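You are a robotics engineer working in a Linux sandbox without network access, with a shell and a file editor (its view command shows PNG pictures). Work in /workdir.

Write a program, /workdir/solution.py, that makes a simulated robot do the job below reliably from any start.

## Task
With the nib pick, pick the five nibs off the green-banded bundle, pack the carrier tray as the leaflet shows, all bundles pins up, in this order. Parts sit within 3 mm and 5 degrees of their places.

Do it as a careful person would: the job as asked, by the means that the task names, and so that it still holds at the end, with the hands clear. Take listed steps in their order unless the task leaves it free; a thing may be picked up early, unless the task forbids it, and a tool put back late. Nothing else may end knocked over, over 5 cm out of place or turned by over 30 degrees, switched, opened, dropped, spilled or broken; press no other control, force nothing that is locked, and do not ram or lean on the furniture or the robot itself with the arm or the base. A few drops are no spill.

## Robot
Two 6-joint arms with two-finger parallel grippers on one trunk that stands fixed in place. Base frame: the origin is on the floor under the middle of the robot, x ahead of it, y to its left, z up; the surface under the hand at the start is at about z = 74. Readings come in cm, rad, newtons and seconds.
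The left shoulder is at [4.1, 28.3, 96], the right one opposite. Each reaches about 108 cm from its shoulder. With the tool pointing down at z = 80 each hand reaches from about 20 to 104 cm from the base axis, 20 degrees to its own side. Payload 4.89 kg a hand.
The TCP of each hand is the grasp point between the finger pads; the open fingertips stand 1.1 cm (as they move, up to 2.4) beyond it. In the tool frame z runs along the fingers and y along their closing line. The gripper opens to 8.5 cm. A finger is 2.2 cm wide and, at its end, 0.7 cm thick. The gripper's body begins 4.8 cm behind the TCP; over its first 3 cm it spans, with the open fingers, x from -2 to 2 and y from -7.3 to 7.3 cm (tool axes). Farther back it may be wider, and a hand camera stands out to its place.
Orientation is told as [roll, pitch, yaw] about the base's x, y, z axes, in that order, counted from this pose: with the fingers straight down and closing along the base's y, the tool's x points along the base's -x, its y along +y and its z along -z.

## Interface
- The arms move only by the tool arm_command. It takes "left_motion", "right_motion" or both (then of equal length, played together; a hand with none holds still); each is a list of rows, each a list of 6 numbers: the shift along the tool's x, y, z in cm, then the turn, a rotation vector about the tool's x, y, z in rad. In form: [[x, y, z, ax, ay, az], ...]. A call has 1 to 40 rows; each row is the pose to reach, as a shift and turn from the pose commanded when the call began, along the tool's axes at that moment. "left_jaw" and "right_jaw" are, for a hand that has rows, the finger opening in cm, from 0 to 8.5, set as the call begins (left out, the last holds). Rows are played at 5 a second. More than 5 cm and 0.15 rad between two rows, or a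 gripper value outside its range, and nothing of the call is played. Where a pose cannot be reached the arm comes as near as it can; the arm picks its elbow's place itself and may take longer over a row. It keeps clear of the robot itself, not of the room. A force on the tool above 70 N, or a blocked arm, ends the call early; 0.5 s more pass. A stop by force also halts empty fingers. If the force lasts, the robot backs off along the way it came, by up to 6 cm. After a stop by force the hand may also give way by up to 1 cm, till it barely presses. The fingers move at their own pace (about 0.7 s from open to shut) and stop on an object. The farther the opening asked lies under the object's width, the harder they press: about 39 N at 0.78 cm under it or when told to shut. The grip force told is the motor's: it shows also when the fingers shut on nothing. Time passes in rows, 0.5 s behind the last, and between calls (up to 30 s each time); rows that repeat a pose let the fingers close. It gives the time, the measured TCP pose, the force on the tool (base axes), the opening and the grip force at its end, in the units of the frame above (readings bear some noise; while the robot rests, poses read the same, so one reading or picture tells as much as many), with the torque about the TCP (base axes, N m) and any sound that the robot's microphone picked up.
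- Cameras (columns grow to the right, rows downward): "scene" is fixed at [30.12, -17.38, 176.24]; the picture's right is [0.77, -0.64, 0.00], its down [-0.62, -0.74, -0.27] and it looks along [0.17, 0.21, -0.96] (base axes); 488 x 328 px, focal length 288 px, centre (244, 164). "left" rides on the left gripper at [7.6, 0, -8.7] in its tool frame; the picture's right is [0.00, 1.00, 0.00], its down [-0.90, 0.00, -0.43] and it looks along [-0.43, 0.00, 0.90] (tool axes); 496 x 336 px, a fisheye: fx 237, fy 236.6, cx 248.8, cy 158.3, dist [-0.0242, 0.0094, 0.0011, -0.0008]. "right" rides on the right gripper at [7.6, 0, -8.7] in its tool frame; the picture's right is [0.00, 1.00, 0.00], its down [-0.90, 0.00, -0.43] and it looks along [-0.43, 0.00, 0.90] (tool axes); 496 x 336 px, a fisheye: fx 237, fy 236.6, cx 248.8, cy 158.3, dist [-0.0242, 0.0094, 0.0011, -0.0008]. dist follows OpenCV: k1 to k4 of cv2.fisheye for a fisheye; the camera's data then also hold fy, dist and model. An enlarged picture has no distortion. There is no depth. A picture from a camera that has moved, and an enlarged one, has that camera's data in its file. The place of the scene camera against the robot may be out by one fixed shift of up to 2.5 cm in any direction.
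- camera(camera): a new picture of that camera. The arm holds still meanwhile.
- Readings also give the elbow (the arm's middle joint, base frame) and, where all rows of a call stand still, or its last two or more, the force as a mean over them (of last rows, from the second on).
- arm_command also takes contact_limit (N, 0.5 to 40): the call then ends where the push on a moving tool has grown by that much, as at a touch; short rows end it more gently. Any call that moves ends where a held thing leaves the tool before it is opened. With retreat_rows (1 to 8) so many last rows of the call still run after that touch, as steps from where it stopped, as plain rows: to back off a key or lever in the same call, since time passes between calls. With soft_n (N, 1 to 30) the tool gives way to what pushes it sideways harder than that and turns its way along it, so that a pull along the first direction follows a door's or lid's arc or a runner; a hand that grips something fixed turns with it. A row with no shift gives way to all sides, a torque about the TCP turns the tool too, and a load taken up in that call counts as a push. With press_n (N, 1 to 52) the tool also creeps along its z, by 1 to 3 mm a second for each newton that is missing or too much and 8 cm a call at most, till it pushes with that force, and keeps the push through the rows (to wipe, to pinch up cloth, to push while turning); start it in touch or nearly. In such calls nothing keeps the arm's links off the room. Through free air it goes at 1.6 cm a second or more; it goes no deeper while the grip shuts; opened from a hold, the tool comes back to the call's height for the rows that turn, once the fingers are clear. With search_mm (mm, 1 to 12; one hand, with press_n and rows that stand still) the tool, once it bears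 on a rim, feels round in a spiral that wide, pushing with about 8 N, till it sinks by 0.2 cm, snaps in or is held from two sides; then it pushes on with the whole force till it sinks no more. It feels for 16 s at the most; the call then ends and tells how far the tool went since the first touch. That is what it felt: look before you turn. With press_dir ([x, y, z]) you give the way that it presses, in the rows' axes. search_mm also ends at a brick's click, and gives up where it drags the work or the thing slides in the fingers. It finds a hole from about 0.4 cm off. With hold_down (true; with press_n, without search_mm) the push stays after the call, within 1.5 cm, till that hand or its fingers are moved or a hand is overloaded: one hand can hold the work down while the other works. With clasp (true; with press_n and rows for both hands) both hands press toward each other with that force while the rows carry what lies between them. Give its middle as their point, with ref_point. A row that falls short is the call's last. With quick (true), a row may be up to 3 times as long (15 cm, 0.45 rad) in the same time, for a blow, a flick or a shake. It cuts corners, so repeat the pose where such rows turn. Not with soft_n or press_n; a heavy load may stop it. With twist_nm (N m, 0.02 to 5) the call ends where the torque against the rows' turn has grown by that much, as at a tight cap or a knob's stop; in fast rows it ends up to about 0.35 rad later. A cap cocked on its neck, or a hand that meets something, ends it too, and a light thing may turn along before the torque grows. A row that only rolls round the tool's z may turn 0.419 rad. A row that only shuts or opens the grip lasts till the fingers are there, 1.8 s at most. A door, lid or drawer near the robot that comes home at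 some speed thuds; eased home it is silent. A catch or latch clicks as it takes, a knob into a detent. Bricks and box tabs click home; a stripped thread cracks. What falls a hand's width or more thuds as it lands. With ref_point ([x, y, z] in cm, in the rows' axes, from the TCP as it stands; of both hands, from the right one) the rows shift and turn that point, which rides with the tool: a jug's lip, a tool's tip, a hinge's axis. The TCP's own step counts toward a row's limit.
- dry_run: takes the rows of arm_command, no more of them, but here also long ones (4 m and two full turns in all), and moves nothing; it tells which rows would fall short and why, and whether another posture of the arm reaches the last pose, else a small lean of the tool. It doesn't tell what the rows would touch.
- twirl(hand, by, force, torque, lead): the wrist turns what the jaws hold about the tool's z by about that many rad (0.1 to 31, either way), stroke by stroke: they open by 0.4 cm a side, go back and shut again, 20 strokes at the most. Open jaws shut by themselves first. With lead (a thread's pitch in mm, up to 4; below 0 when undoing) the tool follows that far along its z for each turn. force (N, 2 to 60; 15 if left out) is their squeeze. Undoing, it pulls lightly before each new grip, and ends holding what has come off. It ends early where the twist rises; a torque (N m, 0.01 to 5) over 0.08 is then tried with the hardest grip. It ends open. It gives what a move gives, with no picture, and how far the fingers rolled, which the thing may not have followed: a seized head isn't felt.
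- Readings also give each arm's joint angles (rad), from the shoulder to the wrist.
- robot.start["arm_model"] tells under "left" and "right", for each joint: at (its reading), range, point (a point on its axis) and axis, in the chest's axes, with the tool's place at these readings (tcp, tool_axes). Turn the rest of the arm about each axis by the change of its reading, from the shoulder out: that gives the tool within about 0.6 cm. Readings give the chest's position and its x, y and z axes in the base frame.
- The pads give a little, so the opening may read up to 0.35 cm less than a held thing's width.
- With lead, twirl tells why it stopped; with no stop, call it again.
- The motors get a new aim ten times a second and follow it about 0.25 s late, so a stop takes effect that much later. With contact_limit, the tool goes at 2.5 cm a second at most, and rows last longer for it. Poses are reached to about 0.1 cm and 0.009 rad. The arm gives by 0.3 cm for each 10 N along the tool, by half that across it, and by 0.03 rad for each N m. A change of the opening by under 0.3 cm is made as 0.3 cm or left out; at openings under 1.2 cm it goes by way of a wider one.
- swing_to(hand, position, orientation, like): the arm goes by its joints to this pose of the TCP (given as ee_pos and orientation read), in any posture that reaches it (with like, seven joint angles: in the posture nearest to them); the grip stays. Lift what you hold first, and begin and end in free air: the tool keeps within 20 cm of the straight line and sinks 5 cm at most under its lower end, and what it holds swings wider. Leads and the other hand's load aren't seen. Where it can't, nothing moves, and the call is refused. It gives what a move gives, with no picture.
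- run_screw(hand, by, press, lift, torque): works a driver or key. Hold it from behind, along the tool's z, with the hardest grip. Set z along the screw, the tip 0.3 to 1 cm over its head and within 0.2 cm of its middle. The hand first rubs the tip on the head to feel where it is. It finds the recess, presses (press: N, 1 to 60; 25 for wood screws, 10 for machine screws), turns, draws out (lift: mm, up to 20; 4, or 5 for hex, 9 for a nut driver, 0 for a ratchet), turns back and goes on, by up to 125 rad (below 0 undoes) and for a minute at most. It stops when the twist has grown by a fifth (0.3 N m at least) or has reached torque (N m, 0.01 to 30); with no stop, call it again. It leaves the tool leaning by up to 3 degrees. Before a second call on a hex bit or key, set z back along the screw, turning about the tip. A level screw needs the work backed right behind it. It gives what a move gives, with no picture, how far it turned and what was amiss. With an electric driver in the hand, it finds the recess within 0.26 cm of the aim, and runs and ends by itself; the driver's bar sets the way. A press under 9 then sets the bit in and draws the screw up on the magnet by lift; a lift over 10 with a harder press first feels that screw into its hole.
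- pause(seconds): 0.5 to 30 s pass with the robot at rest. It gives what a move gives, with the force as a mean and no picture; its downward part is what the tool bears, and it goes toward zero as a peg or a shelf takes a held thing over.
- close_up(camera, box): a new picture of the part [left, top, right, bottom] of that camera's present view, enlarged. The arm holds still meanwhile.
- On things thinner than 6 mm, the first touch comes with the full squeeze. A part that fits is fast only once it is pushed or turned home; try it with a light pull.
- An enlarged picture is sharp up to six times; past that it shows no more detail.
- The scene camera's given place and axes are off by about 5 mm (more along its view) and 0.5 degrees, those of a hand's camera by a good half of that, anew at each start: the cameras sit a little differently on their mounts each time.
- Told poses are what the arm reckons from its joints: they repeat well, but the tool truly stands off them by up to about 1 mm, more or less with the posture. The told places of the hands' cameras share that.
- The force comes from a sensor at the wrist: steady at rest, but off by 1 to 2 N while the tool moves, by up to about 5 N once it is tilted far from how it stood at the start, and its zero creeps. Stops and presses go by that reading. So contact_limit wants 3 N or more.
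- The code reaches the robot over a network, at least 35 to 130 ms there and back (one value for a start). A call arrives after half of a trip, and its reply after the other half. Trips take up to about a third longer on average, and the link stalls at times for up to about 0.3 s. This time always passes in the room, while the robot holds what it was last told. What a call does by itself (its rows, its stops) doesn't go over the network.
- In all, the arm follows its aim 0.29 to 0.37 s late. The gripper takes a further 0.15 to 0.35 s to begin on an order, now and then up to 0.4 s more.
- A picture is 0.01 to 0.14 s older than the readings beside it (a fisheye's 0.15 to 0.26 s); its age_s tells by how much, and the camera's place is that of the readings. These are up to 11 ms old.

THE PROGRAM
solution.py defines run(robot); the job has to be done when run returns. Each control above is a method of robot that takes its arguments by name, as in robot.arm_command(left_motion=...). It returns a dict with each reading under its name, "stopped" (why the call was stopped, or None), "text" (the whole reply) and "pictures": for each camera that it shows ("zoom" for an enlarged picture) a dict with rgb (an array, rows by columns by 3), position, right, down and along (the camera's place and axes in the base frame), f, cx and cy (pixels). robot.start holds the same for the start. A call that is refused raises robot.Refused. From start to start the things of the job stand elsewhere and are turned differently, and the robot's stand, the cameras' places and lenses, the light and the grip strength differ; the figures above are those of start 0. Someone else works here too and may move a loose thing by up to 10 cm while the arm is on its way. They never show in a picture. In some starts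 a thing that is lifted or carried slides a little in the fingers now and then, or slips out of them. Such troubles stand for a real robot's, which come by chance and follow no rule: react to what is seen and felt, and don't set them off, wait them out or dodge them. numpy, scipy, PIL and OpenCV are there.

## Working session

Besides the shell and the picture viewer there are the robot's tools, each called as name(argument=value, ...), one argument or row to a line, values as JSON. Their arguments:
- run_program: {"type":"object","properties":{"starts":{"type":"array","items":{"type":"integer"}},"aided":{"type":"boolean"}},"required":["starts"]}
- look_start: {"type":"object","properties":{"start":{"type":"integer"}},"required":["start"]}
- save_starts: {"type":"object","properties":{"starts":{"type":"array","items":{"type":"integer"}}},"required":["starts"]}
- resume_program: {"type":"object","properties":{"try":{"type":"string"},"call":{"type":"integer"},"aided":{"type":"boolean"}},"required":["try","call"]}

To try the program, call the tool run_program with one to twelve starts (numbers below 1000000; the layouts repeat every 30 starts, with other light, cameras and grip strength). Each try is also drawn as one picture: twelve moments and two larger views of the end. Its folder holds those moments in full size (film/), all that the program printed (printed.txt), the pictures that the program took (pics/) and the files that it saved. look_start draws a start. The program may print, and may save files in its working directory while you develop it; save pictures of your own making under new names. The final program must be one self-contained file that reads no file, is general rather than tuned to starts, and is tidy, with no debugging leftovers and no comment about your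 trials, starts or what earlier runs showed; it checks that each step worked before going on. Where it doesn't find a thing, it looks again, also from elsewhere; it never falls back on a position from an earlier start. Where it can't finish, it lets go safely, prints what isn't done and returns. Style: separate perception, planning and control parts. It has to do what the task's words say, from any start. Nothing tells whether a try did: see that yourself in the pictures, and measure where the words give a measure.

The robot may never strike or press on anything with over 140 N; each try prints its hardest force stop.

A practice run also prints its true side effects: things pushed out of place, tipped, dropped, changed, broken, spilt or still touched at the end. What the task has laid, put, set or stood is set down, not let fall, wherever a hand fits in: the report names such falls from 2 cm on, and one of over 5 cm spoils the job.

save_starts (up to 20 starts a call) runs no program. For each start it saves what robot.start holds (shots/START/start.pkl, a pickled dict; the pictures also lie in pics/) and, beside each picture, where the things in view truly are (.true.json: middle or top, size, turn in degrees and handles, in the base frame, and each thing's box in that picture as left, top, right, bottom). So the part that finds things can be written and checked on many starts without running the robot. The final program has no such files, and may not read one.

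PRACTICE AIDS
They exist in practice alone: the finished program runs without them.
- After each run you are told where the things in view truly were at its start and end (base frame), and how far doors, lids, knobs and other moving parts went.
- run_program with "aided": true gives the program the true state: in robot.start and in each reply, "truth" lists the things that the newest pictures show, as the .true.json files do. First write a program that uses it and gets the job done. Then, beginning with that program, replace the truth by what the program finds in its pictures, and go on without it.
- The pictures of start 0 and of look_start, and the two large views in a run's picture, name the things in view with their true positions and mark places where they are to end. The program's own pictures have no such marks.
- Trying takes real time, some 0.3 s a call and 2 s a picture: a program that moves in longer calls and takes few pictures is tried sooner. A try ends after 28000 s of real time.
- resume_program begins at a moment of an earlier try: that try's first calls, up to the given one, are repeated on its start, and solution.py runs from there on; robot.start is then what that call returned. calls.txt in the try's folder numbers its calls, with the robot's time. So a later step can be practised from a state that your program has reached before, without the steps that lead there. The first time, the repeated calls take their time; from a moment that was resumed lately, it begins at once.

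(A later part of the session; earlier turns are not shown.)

run_program(
  starts=[252,253,254,255,256,257,258,259,260,261,262,263],
)

```text
start 252: the program ran to its end; ended at 1005 s after 522 calls; force stops 0; side effects: none; picture: runs/041_start252/film.png
truly, at the start (base frame, cm): nib pick middle [58.0, -1.2, 75.7], turned -90.0 degrees; green-banded bundle middle [60.8, 10.0, 76.0], turned 159.0 degrees; carrier tray middle [77.3, 5.9, 76.2], turned -93.0 degrees; slotted divider middle [76.9, 29.0, 76.3], turned -90.0 degrees; slotted divider middle [80.3, 29.0, 76.3], turned -90.0 degrees; slotted divider middle [83.8, 29.5, 76.3], turned -90.0 degrees; slotted divider middle [87.1, 29.0, 76.3], turned -90.0 degrees; picked tube bundle middle [59.8, 39.0, 76.3], turned -81.0 degrees; picked tube bundle middle [67.5, 39.6, 77.7], turned -46.0 degrees; picked tube bundle middle [60.6, 28.6, 76.3], turned 86.0 degrees; picked tube bundle middle [68.4, 29.2, 76.3], turned -88.0 degrees; picked tube bundle middle [58.3, -20.8, 77.7], turned 70.0 degrees; picked tube bundle middle [66.1, -20.8, 76.3], turned 93.0 degrees; picked tube bundle middle [58.2, -31.2, 76.3], turned -87.0 degrees; picked tube bundle middle [66.1, -31.2, 77.7], turned -170.0 degrees; dust hood middle [83.4, -16.1, 77.2], turned -88.0 degrees
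truly, at the end (base frame, cm): nib pick middle [58.0, -1.1, 75.7], turned -90.0 degrees; green-banded bundle middle [76.3, 4.4, 77.8], turned -73.0 degrees; carrier tray middle [76.3, 4.3, 76.2], turned -93.0 degrees; slotted divider middle [76.2, 1.8, 76.3], turned 177.0 degrees; slotted divider middle [76.5, 6.8, 76.3], turned 177.0 degrees; slotted divider middle [78.8, 4.2, 76.3], turned 87.0 degrees; slotted divider middle [73.8, 4.5, 76.3], turned 87.0 degrees; picked tube bundle middle [76.5, 9.3, 77.8], turned -45.0 degrees; picked tube bundle middle [71.7, 9.6, 77.8], turned -90.0 degrees; picked tube bundle middle [81.5, 9.1, 77.8], turned -46.0 degrees; picked tube bundle middle [71.3, 4.7, 77.8], turned -47.0 degrees; picked tube bundle middle [81.1, -1.0, 77.8], turned 115.0 degrees; picked tube bundle middle [81.3, 4.0, 77.8], turned 44.0 degrees; picked tube bundle middle [71.0, -0.4, 77.8], turned 47.0 degrees; picked tube bundle middle [76.0, -0.6, 77.8], turned -124.0 degrees; dust hood middle [76.4, 4.3, 80.5], turned -93.0 degrees
The job is done.

start 253: the program ran to its end; ended at 1017 s after 538 calls; force stops 0; side effects: none; picture: runs/041_start253/film.png
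truly, at the start (base frame, cm): nib pick middle [68.0, -1.2, 75.7], turned -90.0 degrees; green-banded bundle middle [66.4, 10.1, 76.0], turned 152.0 degrees; carrier tray middle [88.5, 3.0, 76.2], turned 92.0 degrees; slotted divider middle [85.5, 29.5, 75.9], turned -89.0 degrees; slotted divider middle [90.3, 29.0, 76.3], turned -90.0 degrees; slotted divider middle [93.7, 29.0, 76.3], turned -90.0 degrees; slotted divider middle [97.1, 29.0, 76.3], turned -90.0 degrees; picked tube bundle middle [67.9, 40.2, 76.3], turned -84.0 degrees; picked tube bundle middle [75.6, 40.5, 77.7], turned -49.0 degrees; picked tube bundle middle [68.1, 29.8, 76.3], turned 83.0 degrees; picked tube bundle middle [75.9, 30.0, 76.3], turned -91.0 degrees; picked tube bundle middle [70.2, -17.7, 77.7], turned 64.0 degrees; picked tube bundle middle [78.0, -18.4, 76.3], turned 87.0 degrees; picked tube bundle middle [69.2, -28.0, 76.3], turned -93.0 degrees; picked tube bundle middle [77.0, -28.7, 77.7], turned -176.0 degrees; dust hood middle [95.5, -18.4, 77.2], turned 99.0 degrees
truly, at the end (base frame, cm): nib pick middle [68.0, -1.3, 75.7], turned -90.0 degrees; green-banded bundle middle [79.6, 1.5, 77.8], turned -76.0 degrees; carrier tray middle [79.6, 1.3, 76.2], turned 91.0 degrees; slotted divider middle [79.6, -1.2, 76.3], turned 1.0 degrees; slotted divider middle [79.5, 3.8, 76.3], turned 1.0 degrees; slotted divider middle [82.1, 1.4, 76.3], turned -89.0 degrees; slotted divider middle [77.1, 1.3, 76.3], turned -89.0 degrees; picked tube bundle middle [79.4, 6.3, 77.8], turned -46.0 degrees; picked tube bundle middle [74.5, 6.3, 77.8], turned -95.0 degrees; picked tube bundle middle [84.4, 6.5, 77.8], turned -44.0 degrees; picked tube bundle middle [84.5, 1.5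, 77.8], turned -44.0 degrees; picked tube bundle middle [74.7, -3.8, 77.8], turned 109.0 degrees; picked tube bundle middle [74.5, 1.1, 77.8], turned 45.0 degrees; picked tube bundle middle [84.6, -3.7, 77.8], turned 44.0 degrees; picked tube bundle middle [79.7, -3.6, 77.8], turned -130.0 degrees; dust hood middle [79.5, 1.3, 80.5], turned 91.0 degrees
Could not yet fit the hood: the hood is not where it was.
The job is done.

start 254: the program ran to its end; ended at 1027 s after 528 calls; force stops 0; side effects: none; picture: runs/041_start254/film.png
truly, at the start (base frame, cm): nib pick middle [58.0, 3.8, 75.7], turned -90.0 degrees; green-banded bundle middle [63.0, 16.1, 76.0], turned 176.0 degrees; carrier tray middle [80.3, 13.2, 76.2], turned 179.0 degrees; slotted divider middle [76.9, 34.0, 76.3], turned -90.0 degrees; slotted divider middle [80.3, 34.0, 76.3], turned -90.0 degrees; slotted divider middle [83.7, 34.0, 76.3], turned -90.0 degrees; slotted divider middle [87.1, 34.0, 76.3], turned -90.0 degrees; picked tube bundle middle [57.8, 43.1, 76.3], turned -82.0 degrees; picked tube bundle middle [65.6, 43.6, 77.7], turned -47.0 degrees; picked tube bundle middle [58.5, 32.7, 76.3], turned 85.0 degrees; picked tube bundle middle [66.2, 33.1, 76.3], turned -89.0 degrees; picked tube bundle middle [60.1, -15.6, 77.7], turned 74.0 degrees; picked tube bundle middle [67.9, -15.0, 76.3], turned 97.0 degrees; picked tube bundle middle [60.8, -25.9, 76.3], turned -83.0 degrees; picked tube bundle middle [68.6, -25.4, 77.7], turned -166.0 degrees; dust hood middle [86.6, -11.4, 77.2], turned 96.0 degrees
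truly, at the end (base frame, cm): nib pick middle [58.0, 3.9, 75.7], turned -90.0 degrees; green-banded bundle middle [73.4, 8.8, 77.8], turned -75.0 degrees; carrier tray middle [73.3, 8.7, 76.2], turned 179.0 degrees; slotted divider middle [73.3, 6.2, 76.3], turned 179.0 degrees; slotted divider middle [73.4, 11.2, 76.3], turned 179.0 degrees; slotted divider middle [75.9, 8.7, 76.3], turned 89.0 degrees; slotted divider middle [70.8, 8.7, 76.3], turned 90.0 degrees; picked tube bundle middle [73.3, 13.7, 77.8], turned -45.0 degrees; picked tube bundle middle [68.5, 13.8, 77.8], turned -91.0 degrees; picked tube bundle middle [78.3, 13.7, 77.8], turned -45.0 degrees; picked tube bundle middle [68.2, 8.9, 77.8], turned -45.0 degrees; picked tube bundle middle [78.4, 3.6, 77.8], turned 119.0 degrees; picked tube bundle middle [78.2, 8.5, 77.8], turned 44.0 degrees; picked tube bundle middle [68.2, 3.7, 77.8], turned 45.0 degrees; picked tube bundle middle [73.3, 3.7, 77.8], turned -121.0 degrees; dust hood middle [73.2, 8.8, 80.5], turned 89.0 degrees
The job is done.

start 255: the program ran to its end; ended at 1341 s after 615 calls; force stops 0; side effects: none; picture: runs/041_start255/film.png
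truly, at the start (base frame, cm): nib pick middle [58.0, -16.2, 75.7], turned -90.0 degrees; green-banded bundle middle [59.2, -5.0, 76.0], turned 174.0 degrees; carrier tray middle [76.6, -7.4, 76.2], turned 130.0 degrees; slotted divider middle [73.5, 14.6, 74.1], turned -91.0 degrees; slotted divider middle [80.3, 14.0, 76.3], turned -90.0 degrees; slotted divider middle [83.7, 14.0, 76.3], turned -90.0 degrees; slotted divider middle [87.1, 14.0, 76.3], turned -90.0 degrees; picked tube bundle middle [59.0, 28.1, 76.3], turned -92.0 degrees; picked tube bundle middle [66.7, 27.2, 77.7], turned -57.0 degrees; picked tube bundle middle [57.8, 17.8, 76.3], turned 75.0 degrees; picked tube bundle middle [65.6, 16.8, 76.3], turned -99.0 degrees; picked tube bundle middle [56.8, -37.9, 77.7], turned 71.0 degrees; picked tube bundle middle [64.6, -37.6, 76.3], turned 94.0 degrees; picked tube bundle middle [57.0, -48.2, 76.3], turned -86.0 degrees; picked tube bundle middle [64.9, -48.0, 77.7], turned -169.0 degrees; dust hood middle [82.6, -39.2, 77.2], turned -81.0 degrees
truly, at the end (base frame, cm): nib pick middle [58.0, -16.2, 75.7], turned -90.0 degrees; green-banded bundle middle [76.5, -6.0, 77.8], turned -2.0 degrees; carrier tray middle [76.6, -6.0, 76.2], turned 131.0 degrees; slotted divider middle [78.3, -7.9, 76.3], turned -139.0 degrees; slotted divider middle [74.9, -4.1, 76.3], turned 41.0 degrees; slotted divider middle [78.4, -4.4, 76.3], turned -49.0 degrees; slotted divider middle [74.7, -7.6, 76.3], turned -49.0 degrees; picked tube bundle middle [80.3, -2.6, 77.8], turned 0.0 degrees; picked tube bundle middle [77.0, 1.1, 77.8], turned -58.0 degrees; picked tube bundle middle [73.3, -2.2, 77.8], turned 1.0 degrees; picked tube bundle middle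 [69.5, -5.5, 77.8], turned -1.0 degrees; picked tube bundle middle [76.1, -13.1, 77.8], turned 55.0 degrees; picked tube bundle middle [83.6, -6.5, 77.8], turned 0.0 degrees; picked tube bundle middle [79.8, -9.7, 77.8], turned -1.0 degrees; picked tube bundle middle [72.9, -9.2, 77.8], turned -168.0 degrees; dust hood middle [76.5, -6.0, 80.5], turned -49.0 degrees
Could not yet fit the dividers: the fingers did not close on the divider.
Could not yet fit the dividers: the fingers did not close on the divider.
Could not yet pack the eight other bundles: the bundle is not where it was.
The job is done.

start 256: the program ran to its end; ended at 1037 s after 523 calls; force stops 0; side effects: none; picture: runs/041_start256/film.png
truly, at the start (base frame, cm): nib pick middle [63.0, -1.2, 75.7], turned -90.0 degrees; green-banded bundle middle [64.4, 11.1, 76.0], turned -164.0 degrees; carrier tray middle [83.9, 2.7, 76.2], turned 80.0 degrees; slotted divider middle [81.9, 30.1, 76.3], turned -90.0 degrees; slotted divider middle [85.3, 29.0, 76.3], turned -90.0 degrees; slotted divider middle [88.7, 29.0, 76.3], turned -90.0 degrees; slotted divider middle [92.1, 29.0, 76.3], turned -90.0 degrees; picked tube bundle middle [63.7, 37.2, 76.3], turned -85.0 degrees; picked tube bundle middle [71.5, 37.4, 77.7], turned -49.0 degrees; picked tube bundle middle [63.9, 26.8, 76.3], turned 82.0 degrees; picked tube bundle middle [71.7, 26.9, 76.3], turned -92.0 degrees; picked tube bundle middle [62.5, -23.4, 77.7], turned 69.0 degrees; picked tube bundle middle [70.3, -23.4, 76.3], turned 92.0 degrees; picked tube bundle middle [62.4, -33.7, 76.3], turned -88.0 degrees; picked tube bundle middle [70.3, -33.8, 77.7], turned -171.0 degrees; dust hood middle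 [88.1, -24.2, 77.2], turned -103.0 degrees
truly, at the end (base frame, cm): nib pick middle [62.9, -1.3, 75.7], turned -90.0 degrees; green-banded bundle middle [78.9, 1.3, 77.8], turned -59.0 degrees; carrier tray middle [78.9, 1.2, 76.2], turned 79.0 degrees; slotted divider middle [81.4, 0.8, 76.3], turned -100.0 degrees; slotted divider middle [76.5, 1.7, 76.3], turned -100.0 degrees; slotted divider middle [79.4, 3.6, 76.3], turned -11.0 degrees; slotted divider middle [78.5, -1.3, 76.3], turned -10.0 degrees; picked tube bundle middle [79.8, 6.2, 77.8], turned -60.0 degrees; picked tube bundle middle [75.0, 7.1, 77.8], turned -109.0 degrees; picked tube bundle middle [84.7, 5.3, 77.8], turned -60.0 degrees; picked tube bundle middle [74.0, 2.2, 77.8], turned -57.0 degrees; picked tube bundle middle [83.1, -4.6, 77.8], turned 99.0 degrees; picked tube bundle middle [83.8, 0.3, 77.8], turned 31.0 degrees; picked tube bundle middle [73.0, -2.8, 77.8], turned 32.0 degrees; picked tube bundle middle [78.1, -3.7, 77.8], turned -141.0 degrees; dust hood middle [78.9, 1.2, 80.5], turned -101.0 degrees
The job is done.

start 257: the program ran to its end; ended at 1669 s after 820 calls; force stops 0; side effects: none; picture: runs/041_start257/film.png
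truly, at the start (base frame, cm): nib pick middle [68.0, -11.2, 75.7], turned -90.0 degrees; green-banded bundle middle [67.9, 4.0, 76.0], turned 136.0 degrees; carrier tray middle [88.3, -6.9, 76.2], turned -96.0 degrees; slotted divider middle [86.9, 19.0, 76.3], turned -90.0 degrees; slotted divider middle [90.3, 18.8, 76.3], turned -91.0 degrees; slotted divider middle [93.7, 19.0, 76.3], turned -90.0 degrees; slotted divider middle [97.1, 19.0, 76.3], turned -90.0 degrees; picked tube bundle middle [70.4, 30.8, 76.3], turned -96.0 degrees; picked tube bundle middle [78.0, 29.3, 77.7], turned -61.0 degrees; picked tube bundle middle [68.4, 20.6, 76.3], turned 71.0 degrees; picked tube bundle middle [76.1, 19.1, 76.3], turned -103.0 degrees; picked tube bundle middle [71.6, -31.6, 77.7], turned 54.0 degrees; picked tube bundle middle [79.2, -33.7, 76.3], turned 77.0 degrees; picked tube bundle middle [68.9, -41.6, 76.3], turned -103.0 degrees; picked tube bundle middle [76.5, -43.7, 77.7], turned 174.0 degrees; dust hood middle [97.2, -29.7, 77.2], turned -89.0 degrees
truly, at the end (base frame, cm): nib pick middle [68.0, -11.1, 75.7], turned -90.0 degrees; green-banded bundle middle [78.2, -2.2, 77.8], turned -58.0 degrees; carrier tray middle [78.2, -2.2, 76.2], turned -81.0 degrees; slotted divider middle [80.6, -1.8, 76.3], turned -81.0 degrees; slotted divider middle [75.8, -2.6, 76.3], turned -81.0 degrees; slotted divider middle [77.8, 0.3, 76.3], turned 9.0 degrees; slotted divider middle [78.6, -4.7, 76.3], turned 9.0 degrees; picked tube bundle middle [72.4, 2.1, 77.8], turned -31.0 degrees; picked tube bundle middle [82.5, 3.4, 77.8], turned -90.0 degrees; picked tube bundle middle [77.4, 2.8, 77.8], turned -31.0 degrees; picked tube bundle middle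 [83.1, -1.4, 77.8], turned -31.0 degrees; picked tube bundle middle [79.0, -7.3, 77.8], turned 108.0 degrees; picked tube bundle middle [73.4, -2.9, 77.8], turned 58.0 degrees; picked tube bundle middle [83.9, -6.5, 77.8], turned 50.0 degrees; picked tube bundle middle [74.2, -7.7, 77.8], turned -126.0 degrees; dust hood middle [78.3, -2.2, 80.5], turned -81.0 degrees
Could not yet pack the eight other bundles: the bundle slipped out of the right hand.
Could not yet fit the hood: the hood does not go into its place.
Could not yet fit the hood: the hood does not go into its place.
Could not yet fit the hood: the hood does not go into its place.
Could not yet fit the hood: the bundle slipped out of the right hand.
Could not yet fit the hood: the hood does not go into its place.
Could not yet fit the hood: the hood does not go into its place.
Could not yet fit the hood: the bundle slipped out of the right hand.
The job is done.

start 258: the program ran to its end; ended at 1053 s after 551 calls; force stops 0; side effects: none; picture: runs/041_start258/film.png
truly, at the start (base frame, cm): nib pick middle [58.0, -6.2, 75.7], turned -90.0 degrees; green-banded bundle middle [63.8, 7.1, 76.0], turned -170.0 degrees; carrier tray middle [81.1, -4.9, 76.2], turned -71.0 degrees; slotted divider middle [90.7, 19.5, 75.9], turned -94.0 degrees; slotted divider middle [80.3, 24.0, 76.3], turned -90.0 degrees; slotted divider middle [83.7, 24.0, 76.3], turned -90.0 degrees; slotted divider middle [87.1, 24.0, 76.3], turned -90.0 degrees; picked tube bundle middle [57.8, 30.6, 76.3], turned -78.0 degrees; picked tube bundle middle [65.5, 31.7, 77.7], turned -43.0 degrees; picked tube bundle middle [59.1, 20.3, 76.3], turned 89.0 degrees; picked tube bundle middle [66.9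, 21.3, 76.3], turned -85.0 degrees; picked tube bundle middle [59.2, -28.7, 77.7], turned 69.0 degrees; picked tube bundle middle [67.0, -28.8, 76.3], turned 92.0 degrees; picked tube bundle middle [59.1, -39.0, 76.3], turned -88.0 degrees; picked tube bundle middle [66.9, -39.1, 77.7], turned -171.0 degrees; dust hood middle [84.1, -29.8, 77.2], turned 81.0 degrees
truly, at the end (base frame, cm): nib pick middle [58.0, -6.2, 75.7], turned -90.0 degrees; green-banded bundle middle [78.0, -3.5, 77.8], turned -28.0 degrees; carrier tray middle [78.1, -3.4, 76.2], turned -71.0 degrees; slotted divider middle [77.4, -1.1, 76.3], turned -161.0 degrees; slotted divider middle [78.9, -5.9, 76.3], turned -161.0 degrees; slotted divider middle [80.5, -2.7, 76.3], turned 109.0 degrees; slotted divider middle [75.8, -4.3, 76.3], turned 109.0 degrees; picked tube bundle middle [76.5, 1.3, 77.8], turned -30.0 degrees; picked tube bundle middle [81.3, 2.9, 77.8], turned -72.0 degrees; picked tube bundle middle [71.8, -0.3, 77.8], turned -29.0 degrees; picked tube bundle middle [82.8, -1.8, 77.8], turned -28.0 degrees; picked tube bundle middle [75.0, -9.8, 77.8], turned 129.0 degrees; picked tube bundle middle [73.4, -5.1, 77.8], turned 61.0 degrees; picked tube bundle middle [84.4, -6.7, 77.8], turned 61.0 degrees; picked tube bundle middle [79.6, -8.1, 77.8], turned -111.0 degrees; dust hood middle [78.1, -3.4, 80.5], turned 108.0 degrees
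Could not yet pick the nibs off the green bundle: the green bundle is not where it was.
The job is done.

start 259: the program ran to its end; ended at 1041 s after 547 calls; force stops 0; side effects: none; picture: runs/041_start259/film.png
truly, at the start (base frame, cm): nib pick middle [68.0, -1.2, 75.7], turned -90.0 degrees; green-banded bundle middle [68.4, 13.2, 76.0], turned 160.0 degrees; carrier tray middle [97.4, 0.3, 76.2], turned 1.0 degrees; slotted divider middle [85.6, 27.7, 75.9], turned -90.0 degrees; slotted divider middle [101.8, 26.1, 75.9], turned -107.0 degrees; slotted divider middle [93.7, 29.0, 76.3], turned -90.0 degrees; slotted divider middle [97.1, 29.0, 76.3], turned -90.0 degrees; picked tube bundle middle [69.4, 39.5, 76.3], turned -86.0 degrees; picked tube bundle middle [77.1, 39.5, 77.7], turned -50.0 degrees; picked tube bundle middle [69.3, 29.1, 76.3], turned 81.0 degrees; picked tube bundle middle [77.1, 29.0, 76.3], turned -93.0 degrees; picked tube bundle middle [70.1, -17.9, 77.7], turned 69.0 degrees; picked tube bundle middle [77.9, -17.9, 76.3], turned 92.0 degrees; picked tube bundle middle [70.0, -28.3, 76.3], turned -88.0 degrees; picked tube bundle middle [77.9, -28.3, 77.7], turned -171.0 degrees; dust hood middle [95.3, -22.6, 77.2], turned -88.0 degrees
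truly, at the end (base frame, cm): nib pick middle [68.1, -1.3, 75.7], turned -90.0 degrees; green-banded bundle middle [79.6, 0.3, 77.8], turned -74.0 degrees; carrier tray middle [79.5, 0.4, 76.2], turned 1.0 degrees; slotted divider middle [79.6, -2.1, 76.3], turned -179.0 degrees; slotted divider middle [79.5, 2.8, 76.3], turned -180.0 degrees; slotted divider middle [82.1, 0.4, 76.3], turned 91.0 degrees; slotted divider middle [77.1, 0.4, 76.3], turned 91.0 degrees; picked tube bundle middle [84.5, 5.5, 77.8], turned -43.0 degrees; picked tube bundle middle [74.6, 5.3, 77.8], turned -96.0 degrees; picked tube bundle middle [79.5, 5.4, 77.8], turned -45.0 degrees; picked tube bundle middle [84.6, 0.5, 77.8], turned -45.0 degrees; picked tube bundle middle [74.7, -4.7, 77.8], turned 115.0 degrees; picked tube bundle middle [74.5, 0.2, 77.8], turned 47.0 degrees; picked tube bundle middle [84.5, -4.7, 77.8], turned 45.0 degrees; picked tube bundle middle [79.6, -4.4, 77.8], turned -126.0 degrees; dust hood middle [79.5, 0.4, 80.5], turned -89.0 degrees
Could not yet pack the eight other bundles: the bundle slipped out of the right hand.
The job is done.

start 260: the program ran to its end; ended at 998 s after 523 calls; force stops 0; side effects: none; picture: runs/041_start260/film.png
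truly, at the start (base frame, cm): nib pick middle [53.0, -16.2, 75.7], turned -90.0 degrees; green-banded bundle middle [51.9, -3.5, 76.0], turned 135.0 degrees; carrier tray middle [76.5, -14.8, 76.2], turned 52.0 degrees; slotted divider middle [68.9, 13.8, 75.9], turned -93.0 degrees; slotted divider middle [75.3, 14.0, 76.3], turned -90.0 degrees; slotted divider middle [78.7, 14.0, 76.3], turned -90.0 degrees; slotted divider middle [82.1, 14.0, 76.3], turned -90.0 degrees; picked tube bundle middle [52.6, 21.0, 76.3], turned -87.0 degrees; picked tube bundle middle [60.4, 20.8, 77.7], turned -52.0 degrees; picked tube bundle middle [52.3, 10.6, 76.3], turned 80.0 degrees; picked tube bundle middle [60.1, 10.4, 76.3], turned -94.0 degrees; picked tube bundle middle [53.5, -38.5, 77.7], turned 73.0 degrees; picked tube bundle middle [61.3, -38.1, 76.3], turned 96.0 degrees; picked tube bundle middle [54.0, -48.8, 76.3], turned -84.0 degrees; picked tube bundle middle [61.8, -48.4, 77.7], turned -167.0 degrees; dust hood middle [82.6, -43.8, 77.2], turned -8.0 degrees
truly, at the end (base frame, cm): nib pick middle [53.0, -16.1, 75.7], turned -90.0 degrees; green-banded bundle middle [70.5, -10.3, 77.8], turned -88.0 degrees; carrier tray middle [70.6, -10.3, 76.2], turned 52.0 degrees; slotted divider middle [72.5, -11.9, 76.3], turned -128.0 degrees; slotted divider middle [68.6, -8.8, 76.3], turned 52.0 degrees; slotted divider middle [72.1, -8.4, 76.3], turned 143.0 degrees; slotted divider middle [69.1, -12.4, 76.3], turned 142.0 degrees; picked tube bundle middle [66.7, -7.2, 77.8], turned -91.0 degrees; picked tube bundle middle [69.6, -3.3, 77.8], turned -50.0 degrees; picked tube bundle middle [73.7, -6.4, 77.8], turned 2.0 degrees; picked tube bundle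 middle [77.5, -9.5, 77.8], turned 2.0 degrees; picked tube bundle middle [71.5, -17.5, 77.8], turned 73.0 degrees; picked tube bundle middle [63.6, -11.3, 77.8], turned 2.0 degrees; picked tube bundle middle [74.5, -13.4, 77.8], turned -30.0 degrees; picked tube bundle middle [67.7, -14.3, 77.8], turned -170.0 degrees; dust hood middle [70.6, -10.4, 80.5], turned 52.0 degrees
The job is done.

start 261: the program ran to its end; ended at 1021 s after 516 calls; force stops 0; side effects: none; picture: runs/041_start261/film.png
truly, at the start (base frame, cm): nib pick middle [48.0, -6.2, 75.7], turned -90.0 degrees; green-banded bundle middle [53.9, 2.7, 76.0], turned 169.0 degrees; carrier tray middle [75.3, 4.3, 76.2], turned 18.0 degrees; slotted divider middle [66.9, 24.0, 76.3], turned -90.0 degrees; slotted divider middle [70.3, 24.0, 76.3], turned -90.0 degrees; slotted divider middle [73.7, 24.0, 76.3], turned -90.0 degrees; slotted divider middle [77.1, 24.0, 76.3], turned -90.0 degrees; picked tube bundle middle [48.6, 34.5, 76.3], turned -83.0 degrees; picked tube bundle middle [56.3, 34.8, 77.7], turned -48.0 degrees; picked tube bundle middle [48.9, 24.1, 76.3], turned 84.0 degrees; picked tube bundle middle [56.7, 24.4, 76.3], turned -90.0 degrees; picked tube bundle middle [48.6, -25.0, 77.7], turned 79.0 degrees; picked tube bundle middle [56.3, -23.8, 76.3], turned 102.0 degrees; picked tube bundle middle [50.2, -35.2, 76.3], turned -78.0 degrees; picked tube bundle middle [57.9, -34.0, 77.7], turned -161.0 degrees; dust hood middle [76.9, -16.5, 77.2], turned 90.0 degrees
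truly, at the end (base frame, cm): nib pick middle [47.9, -6.1, 75.7], turned -90.0 degrees; green-banded bundle middle [75.2, 4.3, 77.8], turned -31.0 degrees; carrier tray middle [75.2, 4.2, 76.2], turned 18.0 degrees; slotted divider middle [76.0, 1.9, 76.3], turned 17.0 degrees; slotted divider middle [74.5, 6.7, 76.3], turned 18.0 degrees; slotted divider middle [77.6, 5.0, 76.3], turned 108.0 degrees; slotted divider middle [72.8, 3.5, 76.3], turned 108.0 degrees; picked tube bundle middle [73.6, 9.0, 77.8], turned 30.0 degrees; picked tube bundle middle [78.6, 10.6, 77.8], turned -79.0 degrees; picked tube bundle middle [68.9, 7.5, 77.8], turned 1.0 degrees; picked tube bundle middle [80.0, 5.8, 77.8], turned -29.0 degrees; picked tube bundle middle [72.1, -2.1, 77.8], turned 138.0 degrees; picked tube bundle middle [70.4, 2.7, 77.8], turned 60.0 degrees; picked tube bundle middle [81.5, 1.0, 77.8], turned 31.0 degrees; picked tube bundle middle [76.8, -0.4, 77.8], turned -100.0 degrees; dust hood middle [75.2, 4.3, 80.5], turned 108.0 degrees
The job is done.

start 262: the program ran to its end; ended at 1059 s after 533 calls; force stops 0; side effects: none; picture: runs/041_start262/film.png
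truly, at the start (base frame, cm): nib pick middle [58.0, -1.2, 75.7], turned -90.0 degrees; green-banded bundle middle [56.2, 9.3, 76.0], turned -178.0 degrees; carrier tray middle [76.8, 2.3, 76.2], turned 10.0 degrees; slotted divider middle [76.9, 29.0, 76.3], turned -90.0 degrees; slotted divider middle [80.3, 29.0, 76.3], turned -90.0 degrees; slotted divider middle [83.7, 29.0, 76.3], turned -90.0 degrees; slotted divider middle [87.1, 29.0, 76.3], turned -90.0 degrees; picked tube bundle middle [59.9, 38.5, 76.3], turned -83.0 degrees; picked tube bundle middle [67.6, 39.0, 77.7], turned -47.0 degrees; picked tube bundle middle [60.4, 28.2, 76.3], turned 85.0 degrees; picked tube bundle middle [68.2, 28.5, 76.3], turned -90.0 degrees; picked tube bundle middle [63.4, -22.2, 77.7], turned 70.0 degrees; picked tube bundle middle [71.3, -22.0, 76.3], turned 93.0 degrees; picked tube bundle middle [63.5, -32.5, 76.3], turned -87.0 degrees; picked tube bundle middle [71.4, -32.4, 77.7], turned -170.0 degrees; dust hood middle [89.1, -21.7, 77.2], turned 177.0 degrees
truly, at the end (base frame, cm): nib pick middle [58.0, -1.2, 75.7], turned -90.0 degrees; green-banded bundle middle [77.0, 2.2, 77.8], turned -103.0 degrees; carrier tray middle [76.9, 2.2, 76.2], turned 10.0 degrees; slotted divider middle [77.3, -0.2, 76.3], turned 9.0 degrees; slotted divider middle [76.5, 4.7, 76.3], turned 9.0 degrees; slotted divider middle [79.4, 2.6, 76.3], turned -80.0 degrees; slotted divider middle [74.5, 1.8, 76.3], turned -80.0 degrees; picked tube bundle middle [76.0, 7.2, 77.8], turned -30.0 degrees; picked tube bundle middle [81.1, 8.1, 77.8], turned -77.0 degrees; picked tube bundle middle [71.1, 6.4, 77.8], turned -32.0 degrees; picked tube bundle middle [81.7, 3.2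, 77.8], turned -32.0 degrees; picked tube bundle middle [72.9, -3.6, 77.8], turned 130.0 degrees; picked tube bundle middle [71.9, 1.3, 77.8], turned 60.0 degrees; picked tube bundle middle [82.6, -2.0, 77.8], turned 61.0 degrees; picked tube bundle middle [77.6, -2.7, 77.8], turned -109.0 degrees; dust hood middle [76.9, 2.3, 80.5], turned -170.0 degrees
Could not yet put the green bundle in the middle: the green bundle is not where it was.
The job is done.

start 263: the program ran to its end; ended at 1038 s after 522 calls; force stops 0; side effects: none; picture: runs/041_start263/film.png
truly, at the start (base frame, cm): nib pick middle [48.0, -11.2, 75.7], turned -90.0 degrees; green-banded bundle middle [47.6, -0.1, 76.0], turned 180.0 degrees; carrier tray middle [67.8, -5.9, 76.2], turned -170.0 degrees; slotted divider middle [66.9, 19.0, 76.3], turned -90.0 degrees; slotted divider middle [70.3, 19.0, 76.3], turned -90.0 degrees; slotted divider middle [73.7, 19.0, 76.3], turned -90.0 degrees; slotted divider middle [77.1, 19.0, 76.3], turned -90.0 degrees; picked tube bundle middle [48.9, 25.0, 76.3], turned -82.0 degrees; picked tube bundle middle [56.7, 25.6, 77.7], turned -46.0 degrees; picked tube bundle middle [49.6, 14.6, 76.3], turned 86.0 degrees; picked tube bundle middle [57.4, 15.2, 76.3], turned -89.0 degrees; picked tube bundle middle [48.6, -32.8, 77.7], turned 64.0 degrees; picked tube bundle middle [56.4, -33.6, 76.3], turned 87.0 degrees; picked tube bundle middle [47.5, -43.1, 76.3], turned -93.0 degrees; picked tube bundle middle [55.4, -43.9, 77.7], turned -176.0 degrees; dust hood middle [75.8, -36.0, 77.2], turned 73.0 degrees
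truly, at the end (base frame, cm): nib pick middle [48.0, -11.1, 75.7], turned -90.0 degrees; green-banded bundle middle [67.8, -5.9, 77.8], turned -29.0 degrees; carrier tray middle [67.8, -5.9, 76.2], turned -169.0 degrees; slotted divider middle [68.3, -8.4, 76.3], turned -169.0 degrees; slotted divider middle [67.4, -3.5, 76.3], turned -169.0 degrees; slotted divider middle [70.3, -5.5, 76.3], turned -79.0 degrees; slotted divider middle [65.3, -6.4, 76.3], turned -79.0 degrees; picked tube bundle middle [66.9, -1.0, 77.8], turned -2.0 degrees; picked tube bundle middle [71.8, 0.0, 77.8], turned -76.0 degrees; picked tube bundle middle [62.0, -1.9, 77.8], turned -30.0 degrees; picked tube bundle middle [72.7, -4.9, 77.8], turned -31.0 degrees; picked tube bundle middle [68.8, -11.0, 77.8], turned 124.0 degrees; picked tube bundle middle [62.8, -6.9, 77.8], turned 1.0 degrees; picked tube bundle middle [73.6, -9.9, 77.8], turned 1.0 degrees; picked tube bundle middle [63.8, -11.6, 77.8], turned -117.0 degrees; dust hood middle [67.8, -5.9, 80.5], turned 101.0 degrees
Could not yet pack the eight other bundles: the bundle is not where it was.
The job is done.
```

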